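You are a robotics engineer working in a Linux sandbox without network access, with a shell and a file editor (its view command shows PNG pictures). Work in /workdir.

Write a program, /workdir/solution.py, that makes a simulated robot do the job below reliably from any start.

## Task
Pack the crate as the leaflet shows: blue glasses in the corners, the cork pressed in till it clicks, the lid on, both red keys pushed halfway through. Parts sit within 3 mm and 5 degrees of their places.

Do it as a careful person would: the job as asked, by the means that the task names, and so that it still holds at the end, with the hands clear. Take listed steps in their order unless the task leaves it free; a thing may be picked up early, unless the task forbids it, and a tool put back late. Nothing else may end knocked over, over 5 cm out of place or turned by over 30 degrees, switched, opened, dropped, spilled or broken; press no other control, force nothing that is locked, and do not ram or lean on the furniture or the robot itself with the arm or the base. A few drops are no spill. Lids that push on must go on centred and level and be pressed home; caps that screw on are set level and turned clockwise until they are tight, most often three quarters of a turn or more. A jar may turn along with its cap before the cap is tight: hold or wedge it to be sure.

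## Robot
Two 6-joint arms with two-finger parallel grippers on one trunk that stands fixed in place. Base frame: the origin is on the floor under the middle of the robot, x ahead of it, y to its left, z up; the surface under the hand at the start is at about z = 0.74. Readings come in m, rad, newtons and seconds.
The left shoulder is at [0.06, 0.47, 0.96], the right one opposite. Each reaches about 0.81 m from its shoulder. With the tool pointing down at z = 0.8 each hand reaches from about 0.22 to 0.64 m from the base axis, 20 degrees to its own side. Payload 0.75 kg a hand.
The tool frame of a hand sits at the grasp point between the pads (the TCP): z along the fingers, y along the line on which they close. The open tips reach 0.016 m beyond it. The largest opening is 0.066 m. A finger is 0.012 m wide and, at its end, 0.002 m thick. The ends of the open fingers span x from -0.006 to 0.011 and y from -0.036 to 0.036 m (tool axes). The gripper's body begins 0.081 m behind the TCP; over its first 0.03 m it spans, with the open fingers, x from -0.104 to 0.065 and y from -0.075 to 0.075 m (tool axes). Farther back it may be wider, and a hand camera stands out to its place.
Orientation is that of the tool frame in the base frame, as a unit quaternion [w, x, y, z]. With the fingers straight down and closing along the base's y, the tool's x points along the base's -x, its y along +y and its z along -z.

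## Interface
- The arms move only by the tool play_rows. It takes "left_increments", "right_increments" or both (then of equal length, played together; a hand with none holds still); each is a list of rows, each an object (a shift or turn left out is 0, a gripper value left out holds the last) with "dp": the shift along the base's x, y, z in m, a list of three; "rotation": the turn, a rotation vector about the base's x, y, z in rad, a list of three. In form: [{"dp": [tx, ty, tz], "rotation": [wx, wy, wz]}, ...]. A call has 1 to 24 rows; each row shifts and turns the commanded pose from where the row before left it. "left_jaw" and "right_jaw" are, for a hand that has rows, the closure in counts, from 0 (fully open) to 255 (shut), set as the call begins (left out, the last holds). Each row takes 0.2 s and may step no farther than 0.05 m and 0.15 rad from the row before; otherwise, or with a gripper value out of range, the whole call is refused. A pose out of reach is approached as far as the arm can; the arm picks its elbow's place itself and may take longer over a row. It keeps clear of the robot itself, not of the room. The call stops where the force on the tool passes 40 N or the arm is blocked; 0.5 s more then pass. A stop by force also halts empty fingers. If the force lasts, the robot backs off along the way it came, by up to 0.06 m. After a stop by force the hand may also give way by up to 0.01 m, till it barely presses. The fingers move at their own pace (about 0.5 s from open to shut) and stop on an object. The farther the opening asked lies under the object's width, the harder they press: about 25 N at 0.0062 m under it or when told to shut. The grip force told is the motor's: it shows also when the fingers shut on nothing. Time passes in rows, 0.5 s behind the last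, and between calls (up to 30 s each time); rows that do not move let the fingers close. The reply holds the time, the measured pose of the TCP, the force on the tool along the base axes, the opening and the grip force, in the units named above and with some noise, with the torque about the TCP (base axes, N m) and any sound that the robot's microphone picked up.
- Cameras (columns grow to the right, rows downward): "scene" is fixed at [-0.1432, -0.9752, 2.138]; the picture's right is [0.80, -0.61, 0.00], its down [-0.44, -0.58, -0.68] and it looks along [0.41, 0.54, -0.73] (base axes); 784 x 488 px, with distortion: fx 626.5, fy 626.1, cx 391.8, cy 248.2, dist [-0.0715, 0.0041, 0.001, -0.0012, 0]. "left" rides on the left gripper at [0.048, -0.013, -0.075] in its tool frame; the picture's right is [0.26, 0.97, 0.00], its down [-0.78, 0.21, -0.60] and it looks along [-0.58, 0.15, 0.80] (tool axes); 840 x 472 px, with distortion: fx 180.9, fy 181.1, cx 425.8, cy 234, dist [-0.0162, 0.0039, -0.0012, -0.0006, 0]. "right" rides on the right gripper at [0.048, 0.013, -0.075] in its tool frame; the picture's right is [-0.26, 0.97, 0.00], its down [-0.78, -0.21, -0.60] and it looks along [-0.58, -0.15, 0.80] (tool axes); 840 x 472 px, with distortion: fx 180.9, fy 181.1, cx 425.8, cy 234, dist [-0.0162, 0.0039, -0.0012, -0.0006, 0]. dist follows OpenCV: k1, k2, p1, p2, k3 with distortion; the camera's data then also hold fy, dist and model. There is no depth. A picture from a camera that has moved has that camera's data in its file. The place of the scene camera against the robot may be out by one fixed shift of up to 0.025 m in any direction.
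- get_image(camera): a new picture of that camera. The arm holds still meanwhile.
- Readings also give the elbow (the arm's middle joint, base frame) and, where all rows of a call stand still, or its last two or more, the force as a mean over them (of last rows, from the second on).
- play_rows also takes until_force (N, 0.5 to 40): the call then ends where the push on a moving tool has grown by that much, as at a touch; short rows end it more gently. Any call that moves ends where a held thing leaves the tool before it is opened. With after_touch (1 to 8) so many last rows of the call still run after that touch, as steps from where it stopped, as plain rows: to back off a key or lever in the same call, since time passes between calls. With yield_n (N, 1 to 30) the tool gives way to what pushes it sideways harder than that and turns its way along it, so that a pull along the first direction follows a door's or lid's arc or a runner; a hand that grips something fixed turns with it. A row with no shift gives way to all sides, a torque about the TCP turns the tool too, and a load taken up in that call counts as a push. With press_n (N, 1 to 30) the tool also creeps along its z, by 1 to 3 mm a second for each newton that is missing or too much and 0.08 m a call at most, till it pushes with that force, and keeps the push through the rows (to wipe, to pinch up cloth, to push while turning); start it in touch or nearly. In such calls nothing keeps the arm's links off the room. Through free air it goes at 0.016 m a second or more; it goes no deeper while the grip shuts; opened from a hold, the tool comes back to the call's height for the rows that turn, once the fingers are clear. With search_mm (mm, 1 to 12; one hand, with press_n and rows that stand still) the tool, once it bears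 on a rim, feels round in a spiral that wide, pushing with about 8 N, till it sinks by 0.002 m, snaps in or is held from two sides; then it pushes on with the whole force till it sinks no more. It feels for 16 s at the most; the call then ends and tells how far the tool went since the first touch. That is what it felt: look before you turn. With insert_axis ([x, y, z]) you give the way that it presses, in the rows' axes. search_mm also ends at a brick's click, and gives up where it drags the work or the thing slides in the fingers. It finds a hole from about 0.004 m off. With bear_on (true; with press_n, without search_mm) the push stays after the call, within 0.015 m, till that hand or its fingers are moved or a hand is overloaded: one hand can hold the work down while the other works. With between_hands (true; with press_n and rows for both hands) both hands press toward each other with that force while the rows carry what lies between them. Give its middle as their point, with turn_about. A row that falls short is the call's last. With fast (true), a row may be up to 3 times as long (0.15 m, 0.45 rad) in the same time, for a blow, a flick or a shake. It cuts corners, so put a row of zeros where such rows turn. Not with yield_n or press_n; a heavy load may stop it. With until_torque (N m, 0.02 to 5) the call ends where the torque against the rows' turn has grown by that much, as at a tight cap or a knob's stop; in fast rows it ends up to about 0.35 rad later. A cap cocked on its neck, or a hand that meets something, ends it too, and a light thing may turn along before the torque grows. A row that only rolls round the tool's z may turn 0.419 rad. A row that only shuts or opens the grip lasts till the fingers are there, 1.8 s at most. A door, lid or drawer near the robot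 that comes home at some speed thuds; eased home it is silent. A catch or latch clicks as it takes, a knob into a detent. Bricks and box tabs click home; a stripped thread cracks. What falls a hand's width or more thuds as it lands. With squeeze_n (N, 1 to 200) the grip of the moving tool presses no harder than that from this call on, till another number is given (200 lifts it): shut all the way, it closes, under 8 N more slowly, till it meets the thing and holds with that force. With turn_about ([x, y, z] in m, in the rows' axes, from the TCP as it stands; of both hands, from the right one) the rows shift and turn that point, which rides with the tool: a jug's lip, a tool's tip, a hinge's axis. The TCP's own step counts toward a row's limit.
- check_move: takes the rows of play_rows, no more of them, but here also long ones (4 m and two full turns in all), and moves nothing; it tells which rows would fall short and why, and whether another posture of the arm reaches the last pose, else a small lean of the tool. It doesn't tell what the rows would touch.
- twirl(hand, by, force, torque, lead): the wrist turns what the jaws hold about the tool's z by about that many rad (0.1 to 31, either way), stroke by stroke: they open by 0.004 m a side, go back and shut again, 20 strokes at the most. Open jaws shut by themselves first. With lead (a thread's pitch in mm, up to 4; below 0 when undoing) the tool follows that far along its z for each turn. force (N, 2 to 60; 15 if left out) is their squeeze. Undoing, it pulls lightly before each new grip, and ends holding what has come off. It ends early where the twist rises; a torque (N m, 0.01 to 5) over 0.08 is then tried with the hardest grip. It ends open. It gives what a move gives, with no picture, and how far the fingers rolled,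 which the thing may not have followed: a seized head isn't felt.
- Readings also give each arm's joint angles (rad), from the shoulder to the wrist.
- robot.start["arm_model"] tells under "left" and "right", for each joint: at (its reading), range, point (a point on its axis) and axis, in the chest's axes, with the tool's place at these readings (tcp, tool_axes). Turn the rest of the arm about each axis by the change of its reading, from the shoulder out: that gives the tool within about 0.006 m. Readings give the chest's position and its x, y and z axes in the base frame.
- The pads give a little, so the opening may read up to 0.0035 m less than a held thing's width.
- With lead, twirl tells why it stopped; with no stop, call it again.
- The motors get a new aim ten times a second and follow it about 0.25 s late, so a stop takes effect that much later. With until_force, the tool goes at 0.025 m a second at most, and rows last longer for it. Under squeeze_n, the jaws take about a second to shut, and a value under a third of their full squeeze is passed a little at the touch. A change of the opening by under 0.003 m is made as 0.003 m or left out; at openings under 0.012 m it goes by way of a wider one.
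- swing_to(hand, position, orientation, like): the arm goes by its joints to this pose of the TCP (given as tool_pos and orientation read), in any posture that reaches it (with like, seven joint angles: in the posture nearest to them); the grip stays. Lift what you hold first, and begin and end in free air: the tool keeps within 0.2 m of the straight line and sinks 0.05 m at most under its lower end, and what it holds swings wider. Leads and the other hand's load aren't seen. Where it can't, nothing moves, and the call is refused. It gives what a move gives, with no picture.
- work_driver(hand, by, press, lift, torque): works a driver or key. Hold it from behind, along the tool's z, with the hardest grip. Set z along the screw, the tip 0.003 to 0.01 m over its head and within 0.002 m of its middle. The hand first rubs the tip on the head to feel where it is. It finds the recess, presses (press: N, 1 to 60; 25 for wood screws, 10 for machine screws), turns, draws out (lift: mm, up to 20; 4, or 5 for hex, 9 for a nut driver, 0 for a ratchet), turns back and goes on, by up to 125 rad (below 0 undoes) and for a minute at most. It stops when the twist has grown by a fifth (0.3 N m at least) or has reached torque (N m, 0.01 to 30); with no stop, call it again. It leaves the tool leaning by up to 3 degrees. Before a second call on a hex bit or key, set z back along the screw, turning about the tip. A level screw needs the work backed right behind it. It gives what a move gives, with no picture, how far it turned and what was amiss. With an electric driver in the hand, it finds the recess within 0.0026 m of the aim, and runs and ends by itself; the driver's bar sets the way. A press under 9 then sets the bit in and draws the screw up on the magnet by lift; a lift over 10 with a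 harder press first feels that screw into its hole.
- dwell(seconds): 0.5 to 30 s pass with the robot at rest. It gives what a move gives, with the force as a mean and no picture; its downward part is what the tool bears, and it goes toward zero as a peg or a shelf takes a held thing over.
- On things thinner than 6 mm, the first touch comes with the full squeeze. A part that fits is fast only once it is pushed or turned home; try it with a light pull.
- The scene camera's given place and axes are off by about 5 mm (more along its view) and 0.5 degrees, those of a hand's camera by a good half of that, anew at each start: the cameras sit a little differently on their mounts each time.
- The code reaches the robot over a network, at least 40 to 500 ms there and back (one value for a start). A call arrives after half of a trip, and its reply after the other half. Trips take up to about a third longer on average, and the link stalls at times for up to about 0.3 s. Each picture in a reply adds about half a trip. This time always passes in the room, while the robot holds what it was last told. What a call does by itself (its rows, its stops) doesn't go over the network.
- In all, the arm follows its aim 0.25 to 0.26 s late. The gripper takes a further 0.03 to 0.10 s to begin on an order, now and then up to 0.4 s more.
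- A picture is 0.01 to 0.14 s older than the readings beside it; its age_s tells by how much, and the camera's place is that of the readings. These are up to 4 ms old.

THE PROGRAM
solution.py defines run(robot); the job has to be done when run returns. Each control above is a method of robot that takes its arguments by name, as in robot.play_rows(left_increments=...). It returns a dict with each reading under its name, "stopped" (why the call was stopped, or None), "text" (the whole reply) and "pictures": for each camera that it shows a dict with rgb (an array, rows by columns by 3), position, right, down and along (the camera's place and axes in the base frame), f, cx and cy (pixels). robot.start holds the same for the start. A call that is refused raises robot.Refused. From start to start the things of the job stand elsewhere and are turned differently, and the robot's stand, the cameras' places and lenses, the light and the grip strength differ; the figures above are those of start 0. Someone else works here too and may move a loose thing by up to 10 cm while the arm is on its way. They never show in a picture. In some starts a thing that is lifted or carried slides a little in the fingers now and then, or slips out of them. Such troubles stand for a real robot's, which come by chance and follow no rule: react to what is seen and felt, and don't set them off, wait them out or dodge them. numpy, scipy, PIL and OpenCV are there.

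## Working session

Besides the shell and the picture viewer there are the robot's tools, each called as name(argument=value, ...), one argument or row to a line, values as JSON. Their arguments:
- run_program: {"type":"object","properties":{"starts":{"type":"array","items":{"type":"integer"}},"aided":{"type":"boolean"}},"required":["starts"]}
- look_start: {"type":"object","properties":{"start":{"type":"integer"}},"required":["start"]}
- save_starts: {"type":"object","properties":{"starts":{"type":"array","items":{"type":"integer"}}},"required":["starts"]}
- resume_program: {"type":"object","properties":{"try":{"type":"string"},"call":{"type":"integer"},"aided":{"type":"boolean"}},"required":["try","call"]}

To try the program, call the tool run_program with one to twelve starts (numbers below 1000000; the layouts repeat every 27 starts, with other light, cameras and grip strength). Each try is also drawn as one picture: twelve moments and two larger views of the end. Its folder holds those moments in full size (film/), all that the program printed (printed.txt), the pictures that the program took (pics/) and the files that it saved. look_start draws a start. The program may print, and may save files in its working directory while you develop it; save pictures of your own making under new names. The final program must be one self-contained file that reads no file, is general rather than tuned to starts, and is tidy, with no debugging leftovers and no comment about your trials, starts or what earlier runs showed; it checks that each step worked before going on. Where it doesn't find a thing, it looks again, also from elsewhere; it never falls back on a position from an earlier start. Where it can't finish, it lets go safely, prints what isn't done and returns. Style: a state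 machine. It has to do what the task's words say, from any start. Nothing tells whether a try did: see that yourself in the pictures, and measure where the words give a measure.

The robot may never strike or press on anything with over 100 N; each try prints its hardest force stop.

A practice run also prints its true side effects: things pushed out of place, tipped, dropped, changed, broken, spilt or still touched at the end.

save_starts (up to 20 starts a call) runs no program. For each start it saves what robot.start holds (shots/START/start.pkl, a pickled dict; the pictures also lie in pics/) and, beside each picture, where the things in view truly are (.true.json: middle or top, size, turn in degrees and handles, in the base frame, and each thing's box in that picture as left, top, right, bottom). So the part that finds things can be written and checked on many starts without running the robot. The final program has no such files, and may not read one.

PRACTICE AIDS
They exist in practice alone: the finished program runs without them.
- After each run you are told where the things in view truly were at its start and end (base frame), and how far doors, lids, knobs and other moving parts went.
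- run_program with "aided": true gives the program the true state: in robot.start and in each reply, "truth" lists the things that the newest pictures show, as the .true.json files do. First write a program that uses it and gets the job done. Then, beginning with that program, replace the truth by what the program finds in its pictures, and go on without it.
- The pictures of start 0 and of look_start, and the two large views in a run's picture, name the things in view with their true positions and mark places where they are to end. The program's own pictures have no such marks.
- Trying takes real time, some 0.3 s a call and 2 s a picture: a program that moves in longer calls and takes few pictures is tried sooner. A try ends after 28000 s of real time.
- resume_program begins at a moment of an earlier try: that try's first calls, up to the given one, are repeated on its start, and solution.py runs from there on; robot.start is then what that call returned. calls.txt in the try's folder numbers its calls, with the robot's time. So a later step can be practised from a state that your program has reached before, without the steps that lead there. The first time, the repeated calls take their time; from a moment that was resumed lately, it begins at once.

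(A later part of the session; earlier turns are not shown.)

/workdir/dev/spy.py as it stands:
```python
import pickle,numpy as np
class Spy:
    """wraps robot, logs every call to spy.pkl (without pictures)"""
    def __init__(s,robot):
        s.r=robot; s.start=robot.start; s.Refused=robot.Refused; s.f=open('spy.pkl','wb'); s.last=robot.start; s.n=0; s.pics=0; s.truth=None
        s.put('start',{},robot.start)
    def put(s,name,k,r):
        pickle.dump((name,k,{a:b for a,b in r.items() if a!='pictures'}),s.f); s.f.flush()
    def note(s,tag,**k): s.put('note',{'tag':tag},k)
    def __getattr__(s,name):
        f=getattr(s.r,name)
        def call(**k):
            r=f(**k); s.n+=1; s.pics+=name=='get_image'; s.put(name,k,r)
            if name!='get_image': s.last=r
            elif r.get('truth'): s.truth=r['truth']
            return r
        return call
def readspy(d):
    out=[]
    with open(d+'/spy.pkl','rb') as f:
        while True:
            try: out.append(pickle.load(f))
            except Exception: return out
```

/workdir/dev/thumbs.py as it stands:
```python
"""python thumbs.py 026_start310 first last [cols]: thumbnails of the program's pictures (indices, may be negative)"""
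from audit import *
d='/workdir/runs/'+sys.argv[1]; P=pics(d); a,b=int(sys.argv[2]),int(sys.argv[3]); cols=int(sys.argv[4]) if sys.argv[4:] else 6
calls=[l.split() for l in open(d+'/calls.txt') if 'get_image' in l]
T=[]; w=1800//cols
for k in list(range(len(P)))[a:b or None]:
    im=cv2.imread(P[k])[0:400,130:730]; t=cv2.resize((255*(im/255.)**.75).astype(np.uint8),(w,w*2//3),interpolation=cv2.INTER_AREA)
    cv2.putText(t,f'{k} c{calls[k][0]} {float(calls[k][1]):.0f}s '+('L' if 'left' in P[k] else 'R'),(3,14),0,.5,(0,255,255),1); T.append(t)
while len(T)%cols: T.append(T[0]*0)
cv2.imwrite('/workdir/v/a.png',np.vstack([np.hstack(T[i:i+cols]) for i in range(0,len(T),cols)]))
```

View /workdir/v/b.png

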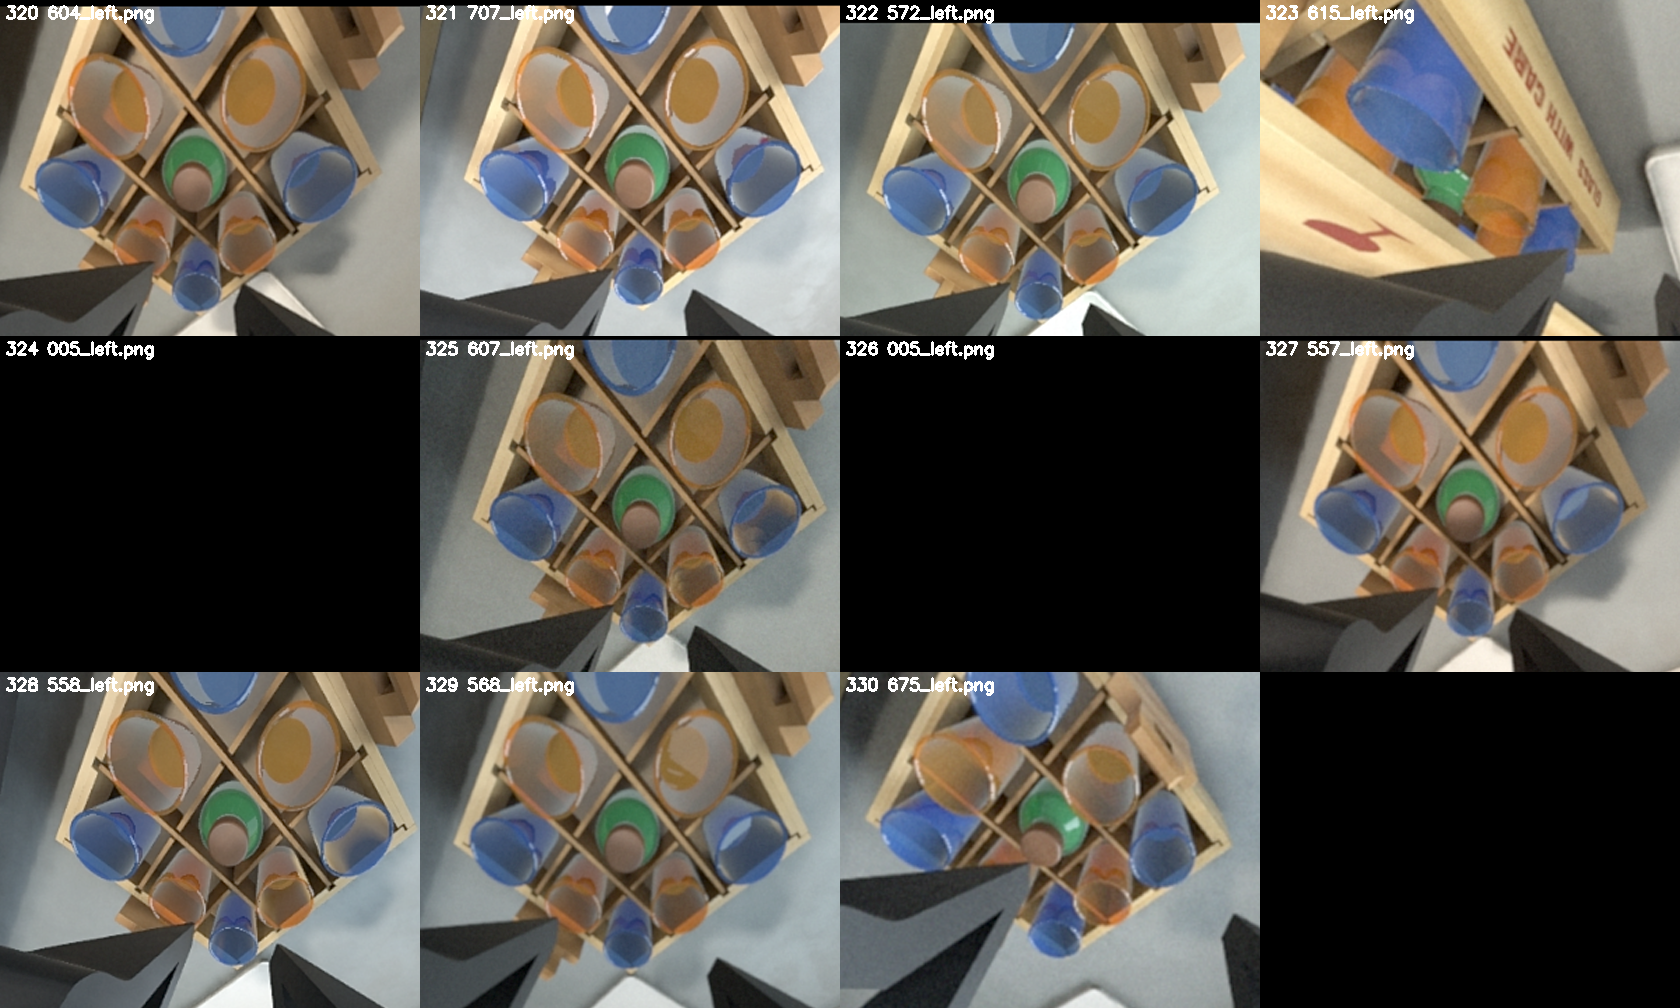

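```bash
cd /workdir && cat dev/audit.py; cat runs/035_start324/printed.txt | tail -5; ls runs/035_start324/pics/*.png | wc -l; grep -n "BROWN" src/*.py; sed -n 15,48p src/j_job.py
```

```text
"""python audit.py RUN [starts]: sheet of the open packed crate (last look before the lid) per start"""
import sys,glob,os,json,numpy as np,cv2
def load(p):
    j=json.load(open(p[:-4]+'.json')); im=cv2.imread(p)
    R=np.array([j['right'],j['down'],j['along']]); c=R@(np.array([.315,0,.79])-j['position'])
    return im,(j['cx']+j['f']*c[0]/c[2],j['cy']+j['f']*c[1]/c[2]),c[2],j
def pics(d): return [p for p in sorted(glob.glob(d+'/pics/*.png'),key=lambda p:int(os.path.basename(p).split('_')[0])) if not os.path.basename(p).startswith('000')]
def crop(im,uv,z,w=420):
    h=int(181*.15/z); M=np.array([[w/2/h,0,w/2-uv[0]*w/2/h],[0,w/2/h,w*.42-uv[1]*w/2/h]]); return cv2.warpAffine(im,M,(w,int(w*.8)),flags=cv2.INTER_CUBIC)
if __name__=='__main__':
  tiles=[]
  for d in sorted(glob.glob(f'/workdir/runs/{sys.argv[1]}_*')):
    if sys.argv[2:] and d.split('start')[-1] not in sys.argv[2:]: continue
    best=None
    for p in pics(d)[::-1]:
        if 'left' not in p: continue
        im,uv,z,j=load(p)
        if not(.15<z<.3 and abs(uv[0]-425)<90 and 100<uv[1]<300): continue
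        t=crop(im,uv,z); hsv=cv2.cvtColor(t,cv2.COLOR_BGR2HSV)
        blue=((hsv[...,0]>100)&(hsv[...,0]<125)&(hsv[...,1]>110)&(hsv[...,2]>40)).mean(); green=((hsv[...,0]>45)&(hsv[...,0]<85)&(hsv[...,1]>90)&(hsv[...,2]>25)).mean()
        if blue>.03 and green>.001: best=t; break
    t=(255*(best/255.)**.75).astype(np.uint8) if best is not None else np.zeros((336,420,3),np.uint8)
    cv2.putText(t,d.split('start')[-1]+' '+os.path.basename(p),(5,18),0,.55,(255,255,255),2); tiles.append(t)
  while len(tiles)%4: tiles.append(tiles[0]*0)
  cv2.imwrite('/workdir/v/a.png',np.vstack([np.hstack(tiles[i:i+4]) for i in range(0,len(tiles),4)]))
162
src/g_world.py:3:WOOD, BROWN = Tint(29, 14, 0.27, 0.12), Tint(19, 18, 0.14, 0.025)
src/g_world.py:71:    cork = Kind("cork", CORK, BROWN, 0, [49, 90], 4 * DEG, (0.63, 0.7))
src/g_world.py:204:        vivid, width = 0.4 if kind.tint is BROWN else 1, 2 * int(kind.shape.radius / self.CELL) + 13
        self.pilot, self.planner = Pilot(self.arms, self.world), Planner(self.arms, self.world)
        self.scout = Scout(self.pilot)
        self.todo, self.undone, self.way = places_in_crate(), [], []
        self.plan = self.crate = self.tool = self.retreat = None
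        self.troubles = self.redone = self.moves = 0  # since a place was last filled
        self.watched, self.inspections = False, 3
        self.drawn = np.zeros(3)  # how far the rack has been slid
        self.searched = []  # the views of the last search
        self.settling = {arm: np.zeros(3) for arm in self.arms}  # how far a glass ends from its aim, in the tool's axes
        self.state = self.wake

    def run(self):
        for _ in range(MOST_STEPS):
            try:
                self.state = self.state()
            except Exception as trouble:  # a failed step, a refused call or a fit that broke down
                print("trouble:", trouble)
                self.troubles += 1
                self.state = self.recover if self.crate else self.survey
                if self.troubles >= PATIENCE:
                    self.state = self.give_up if self.troubles < PATIENCE + 3 else None
            if self.state is None:
                break
        for place in self.undone + self.todo:
            print(f"not done: the {place.kind.name} is not in its place")

    # -- states: finding things

    def wake(self):
        for arm in self.arms:
            arm.swing(arm.solve(self.pilot.home(arm)))
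        return self.survey

    def survey(self):
```

```bash
cd /workdir && grep -n "class Tint" -A28 src/*.py | cut -d- -f3- | head -60; sed -n 1,140p src/i_scout.py
```

```text
# ---------------------------------------------------------------- finding things

OUTLOOKS = ((0.6, 0.38), (0.33, 0.34), (0.33, 0.06), (0.55, 0.05))
RACKED = [(kind, frame((x * MM, 0, BOARD * MM)))
          for kind, x in zip([Kinds.slots_up] * 2 + [Kinds.slots_down] * 2, RACK_SLOTS)]


def levelled(pose):
    return flat(*pose[:2, 3], TABLE, yaw_of(pose))


def settled(pose):
    """The pose turned so that the axis which is most nearly plumb is plumb."""
    axis = pose[:3, abs(pose[2, :3]).argmax()]
    return stepped(pose, np.r_[0, 0, 0, np.arccos(min(abs(axis[2]), 1)) * unit(np.cross(axis * axis[2], EZ))])


class Scout:
    """Calibrates the arms, finds the things and keeps their poses up to date."""

    def __init__(self, pilot):
        self.pilot, self.arms, self.world = pilot, pilot.arms, pilot.world
        self.calibration = None
        self.effort = 0  # the more searches have failed, the more spots are tried, and the less proof will do

    def look_over(self, arm, turned=0.0):
        """Views of an arm's half of the table."""
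        return [view for x, y in OUTLOOKS
                for view in self.pilot.look_at(arm, (x, y * arm.side, TABLE), 0.28, turned * arm.side)]

    def look_round(self, arm, point, turned):
        """Views of the table round a point."""
        if size((point - arm.shoulder)[:2]) > 0.72:
            return []
        target = np.array([*point[:2], TABLE]) + 0.05 * about_z(arm.heading(point))[:, 0]
        return [view for aside in (-30 * DEG, 30 * DEG)
                for view in self.pilot.look_at(arm, target, 0.28, turned + aside)]

    # -- calibration

    def survey(self, turned):
        """Measures both arms' errors against the crate; enters the crate, the rack and the leaflet. Gives the views."""
        self.world.things, self.calibration, views = self.world.all(Kinds.stand), Calibration(self.arms), []
        for arm in self.arms:
            own = self.look_over(arm, turned)
            measure_mount(arm, own)
            own = [arm.place_view(view, view.joints, view.opening) for view in own]
            matches = self.world.candidates(Kinds.crate, Chart(own, TABLE + 23 * MM), own, 3, (), rough=True)
            note("crate", arm.hand, np.array([m.support * 100 for m in matches]))
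            if not matches or matches[0].support < 0.6:
                raise Trouble("the crate is not in sight")
            pose, view = matches[0].pose, matches[0].views[0]
            if not self.calibration.landmarks:
                self.calibration.landmarks.append(nearest_alike(Kinds.crate, levelled(pose), np.eye(4)))
            self.sight(view, nearest_alike(Kinds.crate, pose, self.calibration.landmarks[0]), 0.3)
            tour = self.tour(arm, ((35, -30, 0), (35, 60, 20), (-35, 30, 0), (-35, -70, -20)))
            if len(tour) < 2:
                raise Trouble("the crate has been moved")
            views += own + tour
        if not (self.tour(self.arms[0], ((0, 0, 0),)) or self.tour(self.arms[0], ((20, 30, 0),))):
            raise Trouble("the crate has been moved")
        views = [view.arm.place_view(view, view.joints, view.opening) for view in views]
        self.world.add(Kinds.crate, self.calibration.landmarks[0])
        rack = self.world.add(Kinds.rack, flat(0, 0))
        for kind, slot in RACKED:
            self.world.add(kind, slot, rack)
        if not self.refind(rack, views):
            raise Trouble("the rack is not in sight")
        self.find_leaflet(views)
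        return views

    def sight(self, view, pose, doubt):
        """Adds a view of the crate near a pose to the calibration, if it shows there."""
        seen, root, fit = self.calibration.locate(view, CRATE, pose, doubt * np.r_[[5 * MM] * 3, [1.5 * DEG] * 3])
        note("sight", round(fit.support, 2), fit.x[:3] / MM, fit.x[3:] / DEG)
        if fit.support > 0.64:
            self.calibration.add(view, seen, root)
        return fit.support > 0.64

    def tour(self, arm, angles):
        """Sights the crate from several sides; gives the views that showed it."""
        views = []
        for angle in angles:
            pose = self.calibration.landmarks[-1]
            views += [view for view in self.pilot.look_at(arm, pose[:3, 3] + 0.04 * EZ, 0.22, *np.array(angle) * DEG)
                      if self.sight(view, pose, 1.0)]
        return views

    def recalibrate(self, crate):
        """Refines the arms' errors with the empty crate at a new place."""
        self.calibration.landmarks.append(crate.pose)
        for arm in self.arms:
            self.tour(arm, ((0, 0, 0), (30, 50, 0)))
        crate.put(self.calibration.landmarks[-1])

    # -- searching

    def find_leaflet(self, views):
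        spread = np.array([25 * MM, 35 * MM, 1 * MM, 0.2 * DEG, 1 * DEG, 4 * DEG])
        x, y = self.world.one(Kinds.crate).pose[:2, 3]
        matches = [self.world.match(Kinds.leaflet, flat(x + 0.2, y + aside), views, spread, self.world.things, 6)
                   for aside in (-0.1, 0, 0.07, 0.14, 0.21)]
        match = max(matches, key=merit)
        note("leaflet", round(match.support, 2), match.pose[:3, 3] / MM)
        if match.support > 0.5:
            self.world.add(Kinds.leaflet, match.pose)

    def find_tray(self):
        """Enters the tray, if the glasses stand in two rows of four."""
        points = np.array([thing.middle[:2] for thing in self.world.all(Kinds.blue, Kinds.orange)], np.float32)
        if len(points) > 5:
            middle, sides, angle = cv2.minAreaRect(points)
            if size(np.sort(sides) - (0.066, 0.198)) < 0.02:
                self.world.add(Kinds.tray, flat(*middle, yaw=(angle + 90 * (sides[0] > sides[1])) * DEG))

    def refind(self, thing, views):
        """Searches the views for the crate or the rack, with what sits in it."""
        group, kind = self.world.whole(thing)
        others = [other for other in self.world.apart_from(thing) if other.parent is not thing]
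        level = 16 if thing.kind is Kinds.rack else LID_TOP if group[-1].kind is Kinds.lid else WALL_TOP
        matches = self.world.candidates(kind, Chart(views, TABLE + level * MM), views, 3, others)
        note("refind", kind.name, np.array([m.support * 100 for m in matches[:5]]), matches and matches[0].pose[:3, 3] / MM)
        if matches and matches[0].support > 0.56:
            pose = nearest_alike(kind, levelled(matches[0].pose), thing.pose)
            misled = not group[1:] and pose[:3, 0] @ thing.pose[:3, 0] < 0  # by something that lies over the rails
            thing.put(pose @ flat(0, 0, 0, np.pi * misled))
            return True
        return False

    def enter(self, kind, places, matches, hints=()):
        """Enters convincing matches as things, as long as the places lack some. Less will do at a hinted pose."""
        need = max(kind.proof[0] - min(0.03 * self.effort, 0.1), 0.42)
        for match in sorted(matches, key=merit, reverse=True):
            middle = apply(match.pose, kind.shape.middle)
            known = [thing for thing in self.world.things if thing.kind not in (Kinds.rack, Kinds.tray)]
            expected = any(size(apply(hint, kind.shape.middle) - middle) < 6 * MM for hint in hints)
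            if (kind in self.world.missing(places) and match.support > need - 0.1 and kind.tinted(match)
                    and all(thing.shape.distance(apply(inverse(thing.pose), [middle]))[0] > 3 * MM for thing in known)
                    and self.world.evidence(kind, match) > (0.4 if expected else need)):
                thing = self.world.add(kind, match.pose)
```

```bash
cd /workdir && grep -n "Tint = \|def tint\|def tinted\|def likeness\|tint" src/*.py | head -30; sed -n 140,261p src/i_scout.py
```

```text
src/c_view.py:4:Tint = namedtuple("Tint", "hue width saturation value")
src/c_view.py:20:    def stain(self, tint):
src/c_view.py:21:        """How much each pixel has a tint, from 0 to 1."""
src/c_view.py:23:        match = np.minimum.reduce([(tint.width - abs(wrap(hue - tint.hue, 360))) / (0.4 * tint.width),
src/c_view.py:24:                                   (saturation - tint.saturation) / 0.12, (value - tint.value) / 0.04])
src/c_view.py:160:    """Points that should have a shape's tint in one view, and points round it that should not."""
src/c_view.py:162:    def __init__(self, view, shape, tint, seen, others=()):
src/c_view.py:163:        self.view, self.image = view, view.stain(tint)
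src/c_view.py:171:        """The mean tint inside and outside, for many poses at once."""
src/c_view.py:181:def hunt(sights, spread, tint=None, count=500):
src/c_view.py:190:    patches = [(Patch(view, shape, tint, outer @ inner, others), outer, inner)
src/c_view.py:191:               for view, shape, outer, inner, others in sights if tint]
src/f_calib.py:36:    def locate(self, view, shape, pose, spread, tint=None, others=()):
src/f_calib.py:40:        fit = refit(sights, 2 * spread + np.r_[[4 * MM] * 3, [2 * DEG] * 3], hunt(sights, spread, tint)[[0, 8]])
src/g_world.py:40:    `proof` is the share of its edges that must show for it to count as found, and the share of its tint then needed.
src/g_world.py:44:    def __init__(self, name, shape, tint, period, tips=(), wobble=0.7 * DEG,
src/g_world.py:46:        self.name, self.shape, self.tint, self.period = name, shape, tint, period
src/g_world.py:53:    def tinted(self, match):
src/g_world.py:54:        """Whether a match has enough of the tint; the better its edges, the less will do."""
src/g_world.py:55:        return match.tint > max(self.proof[1] - 1.3 * (match.support - self.proof[0]), 0.3)
src/g_world.py:163:Match = namedtuple("Match", "pose support tint count views paleness supports")
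src/g_world.py:167:    return match.support * min(match.tint + 0.3, 1) + 0.25 * match.paleness
src/g_world.py:196:        """Poses at which the chart has the kind's tint and outline: off the taken things, and over some others."""
src/g_world.py:203:        stain, grain, scores = self.stain(kind.tint or WOOD) * free, self.grain(0.7) * free[..., None], []
src/g_world.py:204:        vivid, width = 0.4 if kind.tint is BROWN else 1, 2 * int(kind.shape.radius / self.CELL) + 13
src/g_world.py:286:        fit = refit(sights, 1.5 * spread, hunt(sights, spread, kind.tint, 300)[[0, 6]], (4, 2.5, 2))
src/g_world.py:288:        tint, sights = 1.0, [(view, outer @ nudge(fit.x) @ inner, around) for view, _, outer, inner, around in sights]
src/g_world.py:289:        if kind.tint:
src/g_world.py:290:            patches = [(Patch(view, kind.shape, kind.tint, seen, around), seen) for view, seen, around in sights]
src/g_world.py:291:            tint = np.average([patch.means(seen[None])[0][0] for patch, seen in patches],
                thing = self.world.add(kind, match.pose)
                thing.put(squared(kind, match.pose), self.world.under(middle))
                thing.astray = not expected
                note("found", kind.name, round(match.support, 2), round(match.tint, 2), middle / MM, round(tilt_of(match.pose) / DEG), expected)

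    def take_stock(self, views):
        """Checks the things that the views should show; forgets those that have gone, but seeks the crate and rack."""
        def in_sight(thing):
            others = self.world.apart_from(*self.world.whole(thing)[0])
            return any(size(thing.middle - view.pose[:3, 3]) < 0.36
                       and shown(view, thing.shape, thing.pose, others) > 0.4 for view in views)

        loose = [thing for thing in self.world.apart_from(*self.world.all(Kinds.stand, Kinds.tray, Kinds.leaflet))
                 if not (thing.place or thing.tight or thing.parent in self.arms)]
        gone = [thing for thing in loose if in_sight(thing) and not self.track(thing, views, 1.5)]
        for thing in gone:
            if thing.kind not in (Kinds.crate, Kinds.rack):
                self.world.forget(thing)
        for thing in self.world.all(Kinds.crate, Kinds.rack):
            if thing in gone:
                self.refind(thing, views)

    def find_missing(self, places, views):
        """Looks for a thing for each place that has none yet."""
        chart, crate, rack = Chart(views), self.world.one(Kinds.crate), self.world.one(Kinds.rack)
        for kind, count in self.world.missing(places).items():
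            hints = [crate.pose @ places[0].pose] if places[0].kind is kind else []
            hints += [rack.pose @ slot for other, slot in RACKED if other is kind]
            matches = [self.world.match(kind, hint, views, kind.spread, self.world.things) for hint in hints]
            if kind in (Kinds.slots_up, Kinds.slots_down) and kind in self.world.lost:
                matches += self.world.dropped(kind, views)
            self.enter(kind, places, matches, hints)
            if kind in self.world.missing(places):
                tries = count + 4 + 2 * self.effort
                self.enter(kind, places, self.world.candidates(kind, chart, views, tries, self.world.things))
        if not self.world.all(Kinds.tray):
            self.find_tray()

    def find_fallen(self, places, views):
        """Looks for missing things in any pose: on the table, and on top of the crate."""
        top = LID_TOP if any(lid.place for lid in self.world.all(Kinds.lid)) else WALL_TOP
        charts = [Chart(views, TABLE + (ground + 16) * MM) for ground in (0, top) if self.world.missing(places)]
        for kind, count in self.world.missing(places).items():
            tries = count + 2 + self.effort
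            matches = [match for chart in charts for match in self.world.fallen(kind, chart, views, tries)]
            self.enter(kind, places, matches)

    # -- measuring

    def track(self, thing, views, doubt=1.0, each=0.0):
        """Brings a thing's pose up to date; tells whether it is still there. `each` is the least support per view."""
        thing = thing.parent if thing.tight else thing
        group, kind = self.world.whole(thing)
        tipped = is_tipped(thing.pose)
        turns = [4 * DEG] * 3 if tipped else [kind.wobble / 2] * 2 + [2 * DEG if kind.period else 0.1 * DEG]
        spread = doubt * np.array([3.5 * MM, 3.5 * MM, (2.5 if tipped else 1.5) * MM, *turns])
        unsure = tipped or kind.rests[1:] and thing.parent is not self.world.one(Kinds.crate)
        others = self.world.apart_from(*group)
        if kind.shape is CORK:
            matches = self.world.tumbled(thing, views, spread, others)
        else:
            matches = [self.world.match(kind, pose, views, spread, others)
                       for pose in (kind.guesses(thing.pose) if unsure else [thing.pose])]
        match = max(matches, key=lambda match: merit(match) + 0.03 * (match.pose[:3, 2] @ thing.pose[:3, 2] > 0.9))
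        note("  track", kind.name, *[round(m.support, 2) for m in matches], "tint", round(match.tint, 2), match.count, difference(match.pose, thing.pose) / U)
        tint = 0.72 if kind.shape is CORK else 0.2 if match.support > 0.55 else 0.45
        support = 0.56 if kind.shape.radius > 0.05 else 0.42
        if match.support < support or match.tint < tint or min(match.supports) < each:
            return False
        pose = squared(kind, match.pose)
        lies_flat = thing.kind is Kinds.key and size(difference(settled(pose), pose)[3:]) < 5 * DEG
        thing.put(settled(pose) if lies_flat else pose, thing.parent)
        return True

    def compare(self, thing, views, pivot, spread):
        """Fits a thing and the crate at once.

        Gives the crate's pose as the first view has it, or None if the thing does not show.
        """
        crate = self.world.one(Kinds.crate)
        group, whole = self.world.whole(crate, thing)
        loose = [other for other in self.world.apart_from(thing, *group) if other.parent is crate]
        centre, pose = frame(crate.middle), thing.pose
        shift = np.array([2 * MM, 2 * MM, 1.5 * MM, 0.4 * DEG, 0.4 * DEG, 0.7 * DEG])
        hiding, about = [in_view(view, loose) for view in views], inverse(centre) @ crate.pose

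        def poses(x):
            return pivot @ nudge(x[:6]) @ inverse(pivot) @ pose, centre @ nudge(x[6:12]) @ about

        def scene(x):
            mine, its = poses(x)
            parts = []
            for k, view in enumerate(views):
                back = inverse(centre @ nudge(x[12:] * k) @ inverse(centre) @ view.pose)
                a, b = (thing.shape, back @ mine), (whole.shape, back @ its)
                parts += [(view, *a, [b] + hiding[k]), (view, *b, [a] + hiding[k])]
            return parts

        def hunted(x, scale):
            """The numbers with those of the thing replaced by the outcome of a search."""
            sights = [(view, shape, seen @ inverse(pose) @ pivot, inverse(pivot) @ pose, others)
                      for view, shape, seen, others in scene(x)[::2]]
            return np.r_[hunt(sights, scale * spread, thing.kind.tint, 300)[0], x[6:]]

        start = np.zeros(18)
        its = [(view, shape, seen @ inverse(about), about, others) for view, shape, seen, others in scene(start)[1::2]]
        each = [hunt([sight], shift, None, 200)[0] for sight in its]
        apart = hunted(np.r_[start[:6], each[0], each[0] - each[-1]], np.array([0.7, 0.5, 0.6, 0.3, 0.15, 0.2]))
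        together = hunted(np.r_[start[:6], hunt(its, shift, None, 150)[0], start[12:]], 1)
        fits = [Fit(scene, np.r_[1.5 * spread, 1.5 * shift, shift], x).refine((3, 2)) for x in (start, apart, together)]
        fit = max(fits, key=lambda fit: sum(fit.supports) - 0.03 * (fit is fits[-1])).refine((2,))
        counts = np.array([trace.count for trace in fit.traces]).reshape(-1, 2) + 1e-6
        supports = (np.reshape(fit.supports, (-1, 2)) * counts).sum(0) / counts.sum(0)
        note("  compare", *["%d/%d" % (100 * s, t.count) for s, t in zip(fit.supports, fit.traces)], *(fit.x.reshape(3, 6) / np.repeat([MM, DEG], 3)))
        if supports[1] < 0.52:
            raise Trouble("the crate is not where it was")
        if supports[0] < 0.5:
            return None
        found, seen = poses(fit.x)
        crate.put(levelled(seen))
        thing.put(found if thing.parent in self.arms else crate.pose @ inverse(seen) @ found, thing.parent)
        return seen
```

```bash
cd /workdir && sed -n 14,110p src/g_world.py; sed -n 150,300p src/g_world.py
```

```text
def is_tipped(pose):
    return bool(tilt_of(pose) > 25 * DEG)


def is_inverted(pose):
    return bool(tilt_of(pose) > 155 * DEG)


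def nearest_alike(kind, pose, like):
    """Of the poses that fill a place, the one turned most nearly like another."""
    angle = yaw_of(inverse(pose) @ like)
    return pose @ flat(0, 0, 0, angle - wrap(angle, kind.period) if kind.period else angle)


def squared(kind, pose):
    """Of the poses that look the same, one that is upright or tipped about its y axis."""
    if kind.shape is KEY and pose[2, 2] < 0:
        pose = pose @ frame(rotation=about_y(np.pi))
    downward = frame(rotation=about_y(np.pi if is_inverted(pose) else np.pi / 2))
    return nearest_alike(kind, pose, downward) if is_tipped(pose) else pose


class Kind:
    """A sort of thing.

    `period` is the turn after which it looks the same, 0 if round; `tips` are the tilts at which it can lie.
    `proof` is the share of its edges that must show for it to count as found, and the share of its tint then needed.
    `doubles` are the turns about its middle by which a fit may be wrong and still look nearly right.
    """

    def __init__(self, name, shape, tint, period, tips=(), wobble=0.7 * DEG,
                 proof=(0.44, 0.52), tight=False, doubles=((180, 0, 0),)):
        self.name, self.shape, self.tint, self.period = name, shape, tint, period
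        self.wobble, self.proof, self.tight = wobble, proof, tight
        self.spread = np.array([7 * MM, 7 * MM, 2.5 * MM, wobble, wobble, 6 * DEG if period else 0.1 * DEG])
        self.rests = [resting(shape, degrees) for degrees in (0, *tips)]
        self.doubles = [frame(shape.middle, turn(np.array(degrees) * DEG)) @ frame(-shape.middle)
                        for degrees in doubles]

    def tinted(self, match):
        """Whether a match has enough of the tint; the better its edges, the less will do."""
        return match.tint > max(self.proof[1] - 1.3 * (match.support - self.proof[0]), 0.3)

    def guesses(self, pose):
        return [pose] + [squared(self, pose @ double) for double in self.doubles]


class Kinds:
    crate = Kind("crate", CRATE, WOOD, np.pi, doubles=[(0, 0, 90)])
    rack = Kind("rack", RACK, WOOD, 2 * np.pi, doubles=[(0, 0, 90), (0, 0, 180), (0, 0, -90)])
    stand = Kind("stand", STAND, None, 2 * np.pi)
    tray = Kind("tray", TRAY, None, np.pi)
    leaflet = Kind("leaflet", LEAFLET, None, 2 * np.pi)
    slots_up = Kind("divider with its slots up", SLOTS_UP, None, np.pi, [45, 90], 2 * DEG, (0.63, 0), tight=True)
    slots_down = Kind("divider with its slots down", SLOTS_DOWN, None, np.pi, [45, 90], 2 * DEG, (0.63, 0), tight=True)
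    flask = Kind("flask", FLASK, GREEN, 0, [90], 8 * DEG)
    corked = Kind("corked flask", CORKED, GREEN, 0, [90], 4 * DEG)
    cork = Kind("cork", CORK, BROWN, 0, [49, 90], 4 * DEG, (0.63, 0.7))
    blue = Kind("blue glass", GLASS, BLUE, 0, [87.4])
    orange = Kind("orange glass", GLASS, ORANGE, 0, [87.4])
    lid = Kind("lid", LID, WOOD, np.pi, proof=(0.58, 0.4), tight=True, doubles=[(0, 0, 90)])
    key = Kind("key", KEY, RED, np.pi, [90], 7 * DEG, (0.6, 0.8), doubles=[(0, 90, 0)])


Part = namedtuple("Part", "shape pose")


class Thing:
    """One thing, at a pose relative to what carries it: an arm, another thing or the room."""

    def __init__(self, kind, local, parent=None):
        self.kind, self.shape, self.local, self.parent = kind, kind.shape, local, parent
        self.grasp = self.origin = None  # how and where it was last taken
        self.place = None  # the place in the crate that it fills
        self.astray = False  # whether it was found where it does not belong

    @property
    def pose(self):
        return self.local if self.parent is None else self.parent.pose @ self.local

    @property
    def middle(self):
        return apply(self.pose, self.shape.middle)

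    @property
    def tight(self):
        """Whether it sits in the slots of another thing."""
        return self.kind.tight and isinstance(self.parent, Thing) and not self.astray and tilt_of(self.local) < 6 * DEG

    def put(self, pose, parent=None):
        self.local, self.parent = pose if parent is None else inverse(parent.pose) @ pose, parent


def gap(shape, pose, other, other_pose, most):
    """The distance between two shapes, up to `most`."""
    between = inverse(pose) @ other_pose
    if size(apply(between, other.middle) - shape.middle) < shape.radius + other.radius + most:
        return 0.0
    trace.search(seen, 2)
    weights = trace.pull(np.zeros(trace.count), 0.8)[1]
    for other, pose in others:
        known = Trace(view, other, pose, others, 2.0) if gap(shape, seen, other, pose, 0.1) < 0.1 else None
        if known and known.count:
            known.locate(pose)
            apart = trace.origin[:, None] - known.origin
            along = (abs((apart * known.normal).sum(2)) < 1.5) & (abs(trace.tangent @ known.tangent.T) > 0.9)
            weights[(along & (np.linalg.norm(apart, axis=2) < 3)).any(1)] = 0
    return weights.sum() / trace.weight.sum()


Match = namedtuple("Match", "pose support tint count views paleness supports")


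def merit(match):
    return match.support * min(match.tint + 0.3, 1) + 0.25 * match.paleness


class Chart(Picture):
    """The table seen from straight above, pieced together from views."""

    CELL, CORNER, CELLS = 3 * MM, np.array([0.15, -0.66]), (250, 440)

    def __init__(self, views, level=TABLE + 16 * MM):
        self.level, self.places = level, self.CORNER + self.CELL * np.moveaxis(np.indices(self.CELLS), 0, -1)
        points = np.dstack([self.places, np.full(self.CELLS, level)]).reshape(-1, 3)
        colour, total = np.full((len(points), 3), 5e-7), np.full(len(points), 1e-6)
        for view in views:
            seen = apply(inverse(view.pose), points)
            weight = ((view.pose[2, 3] - level) / (seen * seen).sum(1)) ** 4
            good = weight > 0.5
            good[good] = np.concatenate([view.shows(some) for some in np.array_split(seen[good], 8)])
            colour += (weight * good)[:, None] * view.sample(view.project(seen).reshape(*self.CELLS, 2)).reshape(-1, 3)
            total += weight * good
        super().__init__((colour / total[:, None]).reshape(*self.CELLS, 3).astype(np.float32))

    def footprint(self, points, middle, cells):
        """The outline of points, filled, in a picture whose corner lies at `middle` less half its size."""
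        image = np.zeros(cells, np.uint8)
        corners = ((points[:, :2] - middle) / self.CELL + np.array(cells) // 2)[:, ::-1]
        cv2.fillConvexPoly(image, cv2.convexHull((corners * 16).round().astype(np.int32)), 255, cv2.LINE_AA, 4)
        return image.astype(np.float32) / 255

    def seeds(self, kind, rest, taken, count, over=()):
        """Poses at which the chart has the kind's tint and outline: off the taken things, and over some others."""
        yaws = np.arange(0, np.pi if is_tipped(rest) else kind.period + 1e-9, 10 * DEG)
        ranges = np.linalg.norm(abs(self.places) - SHOULDER[:2], axis=2)
        free, middle = (ranges < 0.7 + 2 * kind.shape.radius).astype(np.float32), np.array(self.CELLS) // 2
        for thing in (*taken, *over):
            covered = self.footprint(apply(thing.pose, thing.shape.vertices), self.places[tuple(middle)], self.CELLS)
            free *= covered if thing in over else 1 - covered
        stain, grain, scores = self.stain(kind.tint or WOOD) * free, self.grain(0.7) * free[..., None], []
        vivid, width = 0.4 if kind.tint is BROWN else 1, 2 * int(kind.shape.radius / self.CELL) + 13
        for yaw in yaws:
            inner = self.footprint(apply(flat(0, 0, 0, yaw) @ rest, kind.shape.vertices), 0, [width] * 2)
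            outer = cv2.dilate(inner, np.ones((9, 9))) - cv2.dilate(inner, np.ones((3, 3)))
            rim = Picture(np.dstack([inner] * 3)).grain(0.7)
            rim = rim / np.linalg.norm(rim, axis=2).sum()
            scores.append(cv2.filter2D(stain, -1, vivid * (inner / inner.sum() - 0.6 * vivid * outer / outer.sum()))
                          + sum(cv2.filter2D(grain[..., k], -1, 1.5 * rim[..., k]) for k in range(2)))
        scores, seeds = np.array(scores), []
        while len(seeds) < count and scores.max() > 0.3 * vivid:
            k, row, column = np.unravel_index(scores.argmax(), scores.shape)
            seeds.append(flat(*self.places[row, column], yaw=yaws[k]) @ rest)
            near = np.linalg.norm(self.places - self.places[row, column], axis=2) < 0.8 * kind.shape.radius
            scores[:, near] = 0
        return seeds


class World:
    """The things that have been found."""

    def __init__(self):
        self.things = [Thing(Kinds.stand, flat(0, 0))]
        self.lost = {}  # for each kind, where one of its things was last had

    def all(self, *kinds):
        return [thing for thing in self.things if thing.kind in kinds]

    def one(self, kind):
        return next(iter(self.all(kind)), None)

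    def add(self, kind, pose, parent=None):
        self.things.append(Thing(kind, pose, parent))
        return self.things[-1]

    def forget(self, thing):
        thing.put(thing.pose)
        self.lost[thing.kind] = thing.pose
        self.things.remove(thing)

    def apart_from(self, *things):
        return [thing for thing in self.things if thing not in things]

    def load(self, arm):
        return next((thing for thing in self.things if thing.parent is arm), None)

    def missing(self, places):
        """How many things of each kind have yet to be found for these places, the largest kinds first."""
        kinds = sorted({place.kind for place in places}, key=lambda kind: (-kind.shape.radius, kind.name))
        counts = {kind: sum(place.kind is kind for place in places) - sum(not thing.place for thing in self.all(kind))
                  for kind in kinds}
        return {kind: count for kind, count in counts.items() if count > 0}

    def under(self, point):
        """The crate or the rack, if a point lies over it."""
        return next((base for base in self.all(Kinds.crate, Kinds.rack)
                     if (abs(apply(inverse(base.pose), point)[:2]) < base.shape.high[:2]).all()), None)

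    def ground(self, point):
        """The height at which a thing comes to rest when it falls at a point."""
        base = self.under(point)
        return TABLE + (0 if base is None else BOARD if base.kind is Kinds.rack else WALL_TOP) * MM

    def whole(self, thing, without=None):
        """A thing and those that sit tightly in it, and a kind for what they make together."""
        group = [thing] + [other for other in self.apart_from(without) if other.parent is thing and other.tight]
        kind = copy(thing.kind)
        if group[1:]:
            kind.shape = joined([(thing.shape, np.eye(4))] + [(other.shape, other.local) for other in group[1:]])
        return group, kind

    def match(self, kind, pose, views, spread, others, most=4):
        """Fits a thing near a pose to the views that show it best."""
        centre = frame(apply(pose, kind.shape.middle))
        sights = []
        for view in views:
            back, share = inverse(view.pose), shown(view, kind.shape, pose, others)
            if share > 0.15:
                sight = view, kind.shape, back @ centre, inverse(centre) @ pose, in_view(view, others)
                sights.append((share / size(centre[:3, 3] - view.pose[:3, 3]) ** 2, sight))
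        sights = [sight for _, sight in sorted(sights, key=lambda entry: -entry[0])[:most]]
        if not sights:
            return Match(pose, 0.0, 0.0, 0, [], 0.0, [])
        fit = refit(sights, 1.5 * spread, hunt(sights, spread, kind.tint, 300)[[0, 6]], (4, 2.5, 2))
        pose = centre @ nudge(fit.x) @ inverse(centre) @ pose
        tint, sights = 1.0, [(view, outer @ nudge(fit.x) @ inner, around) for view, _, outer, inner, around in sights]
        if kind.tint:
            patches = [(Patch(view, kind.shape, kind.tint, seen, around), seen) for view, seen, around in sights]
            tint = np.average([patch.means(seen[None])[0][0] for patch, seen in patches],
                              weights=[patch.share + 1e-6 for patch, _ in patches])
        pale = paleness(*sights[0]) if kind.shape is CORK and tilt_of(pose) > 135 * DEG else 0.0
        return Match(pose, fit.support, tint, fit.count, [view for view, _, _ in sights], pale, fit.supports)

    def tumbled(self, thing, views, spread, others):
        """Matches of a small round thing about where it is, in every way that it can come to rest."""
        kind, level, ground = thing.kind, foot(thing.shape, thing.pose), self.ground(thing.middle)
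        spot = *thing.middle[:2], ground if abs(level - ground) < 6 * MM else level
        tilt = (8 if self.under(thing.middle) is self.one(Kinds.crate) else 2) * DEG
```

```bash
cd /workdir && cat dev/inject.py; echo ------; cat dev/x3.py; echo -----; cat build.py; git log 2>/dev/null | head -3; ls bak
```

```text
# exec'd inside run(): SPEC = {start: (kinds kept in todo or None, [(kind name, nth lift, phase, share)])}
_start=int(re.search(r'start(\d+)',os.getcwd()).group(1))
if _start in SPEC:
    _keep,_drops=SPEC[_start]
    if _keep is not None:
        job.todo=[job.todo[i] for i in _keep]+[p for i,p in enumerate(job.todo) if i not in _keep]
        _rest=len(job.todo)-len(_keep); _choose=Job.choose
        def choose(self):
            return self.finish if len(self.todo)<=_rest else _choose(self)
        Job.choose=choose
    def _install(job=job,drops=list(_drops)):
        lifts={}; st={'n':None}; grip0=Job.grip; follow0=Arm.follow
        def grip(self):
            k=self.plan.thing.kind.name; st['n']=0; st['kind']=k; st['counted']=False
            return grip0(self)
        grip.__name__='grip'; Job.grip=grip
        def follow(self,path,free=True):
            load=job.world.load(self)
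            if load is not None and st['n'] is not None:
                if not st['counted']: lifts[st['kind']]=lifts.get(st['kind'],0)+1; st['counted']=True
                st['n']+=1
                for d in drops:
                    if d[0] in st['kind'] and d[1]==lifts[st['kind']] and d[2]==st['n']:
                        drops.remove(d); cut=max(1,int(len(path)*d[3]))
                        follow0(self,path[:cut],free)
                        if len(d)>4:
                            rack=job.world.one(Kinds.rack).pose; o=load.origin; foot_=apply(o,load.shape.middle)*(1,1,0)+(0,0,TABLE+d[6]*MM)
                            R=turn(rack[:3,1]*d[5]*DEG); want=frame(foot_+rack[:3,0]*d[4]*MM,R@o[:3,:3])@inverse(load.local)
                            follow0(self,self.straight(shifted(want,.03*EZ),.01)); follow0(self,self.straight(want,.006))
                        note('INJECT drop',st['kind'],self.pose[:3,3]/MM)
                        self._send([self.aim]*4,**{self.hand+'_jaw':0}); self._send([self.aim]*4,**{self.hand+'_jaw':255})
                        raise Trouble('injected slip')
            follow0(self,path,free)
        Arm.follow=follow
    _install()
------
import sys,time,pickle,traceback,os,re; sys.path.insert(0,'/workdir/dev')
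from spy import Spy
np.set_printoptions(precision=1,suppress=True,linewidth=200,formatter={'float':lambda x:'%.1f'%x})
U=np.repeat([MM,DEG],3); _print=print
def _save(job,state,path):
    names={id(v):k for k,v in globals().items() if isinstance(v,(Shape,type))}; names.update({id(v):'Kinds.'+k for k,v in vars(Kinds).items() if isinstance(v,Kind)})
    class P(pickle.Pickler):
        def persistent_id(s,o):
            if o is job.robot: return 'robot'
            if isinstance(o,np.ndarray) and o.size>200000: return 'none'
            if getattr(o,'__name__','')=='note' and callable(o): return 'none'
            if isinstance(o,(Shape,type,Kind)) and id(o) in names: return names[id(o)]
    with open(path,'wb') as f: P(f).dump((job,state))
def _load(path,robot):
    class Un(pickle.Unpickler):
        def persistent_load(s,k): return robot if k=='robot' else None if k=='none' else eval(k)
    return Un(open(path,'rb')).load()
def run(robot):
    robot=Spy(robot); log=open('log.txt','w'); state=None
    def note(*w):
        _print('%4d %3d %4.0f'%(robot.n,robot.pics,robot.last['time']),*w,file=log,flush=True)
        if w[0]=='trouble:' and not isinstance(w[1],Trouble): _print(traceback.format_exc(),file=log,flush=True)
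    if robot.start.get('time',robot.start['pictures'] and 1)>0.5:
        start=re.search(r'start(\d+)',os.getcwd()).group(1)
        def when(p):
            n=os.path.basename(p).split('_')[0]
            return [float(l.split()[1]) for l in open(p.split('/ck/')[0]+'/calls.txt') if l.split()[:1]==[n]][0]
        path=min([l.strip() for l in open('/workdir/dev/resume.txt') if f'start{start}/' in l],key=lambda p:abs(when(p)-robot.start['time']))
        job,state=_load(path,robot); robot.n=int(os.path.basename(path).split('_')[0]); robot.last={'time':0}
        if os.path.exists('/workdir/dev/rest.txt'):
            _rest=int(open('/workdir/dev/rest.txt').read()); _choose=Job.choose
            Job.choose=lambda self: self.finish if len(self.todo)<=_rest else _choose(self)
    else:
        job=Job(robot)
        exec(open('/workdir/dev/mode.py').read(),globals()); globals().get('setup',lambda j:0)(job)
    globals()['note']=globals()['print']=note; os.makedirs('ck',exist_ok=True)
    def wrap_state(name):
        f=getattr(Job,name)
        def g(self):
            _save(self,name,'ck/%d_%s.pkl'%(robot.n,name)); r=f(self)
            if name in('check','put_down') and robot.truth:
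                thing=self.plan.thing; T=robot.truth; c=[t for t in T if 'plywood crate' in t['name']]
                t=min((t for t in T if t['name']!='plywood crate'),key=lambda t:size(t['centre']-thing.middle))
                if c and name=='check':
                    C=nearest_alike(Kinds.crate,flat(*c[0]['centre'][:2],yaw=(c[0]['yaw']+90)*DEG),self.crate.pose)
                    note('  TRUE',t['name'],apply(inverse(C),t['centre'])/MM,'yaw',wrap(t['yaw']-c[0]['yaw'],180),'tilt',t['tilt'],'crate',difference(self.crate.pose,C)[[0,1,5]]/(MM,MM,DEG))
                else: note('  TRUE',t['name'],np.array(t['centre'])/MM,t['yaw'],t['tilt'])
            return r
        g.__name__=name; setattr(Job,name,g)
    for name in('choose','carry','enter','check','put_down','recover','search','inspect','tidy','finish'): wrap_state(name)
    follow=Arm.follow
    def f2(self,path,free=True):
        follow(self,path,free)
        short=size(difference(self.pose_at(path[-1]),self.pose)[:3])
        if short>.009: note('  short',self.hand,round(short/MM),free,self.pose[:3,3]/MM)
    Arm.follow=f2
    job.state=getattr(job,state or 'wake')
    try: job.run()
    except Exception: note(traceback.format_exc())
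    import resource; note('END cpu',time.process_time(),'MB',resource.getrusage(0).ru_maxrss//1000)
-----
"""python build.py [dev tail ...]: concatenates src/*.py (+ dev tails) into solution.py; without a tail the note(...) lines are left out"""
import glob,sys,re
parts=[open(f).read().strip('\n') for f in sorted(glob.glob('/workdir/src/*.py'))+sys.argv[1:]]
text='\n\n\n'.join(parts)+'\n'
if not sys.argv[1:]: text=re.sub(r'(?m)^ *note\(.*\n','',text)
open('/workdir/solution.py','w').write(text)
compile(text,'solution.py','exec')
before_wrap.py
solution_ctx12_a.py
solution_ctx13_a.py
src_2341
src_before_wrap
src_ctx10_start
src_ctx11_start
src_ctx11_wrapped
src_ctx12_a
src_ctx13_a
src_ctx5_start
src_ctx6_start
src_ctx7_start
src_ctx8_start
src_ctx9_start
```

```bash
cd /workdir && python dev/thumbs.py 035_start324 -54 0 9 && echo ok
```

```text
ok
```

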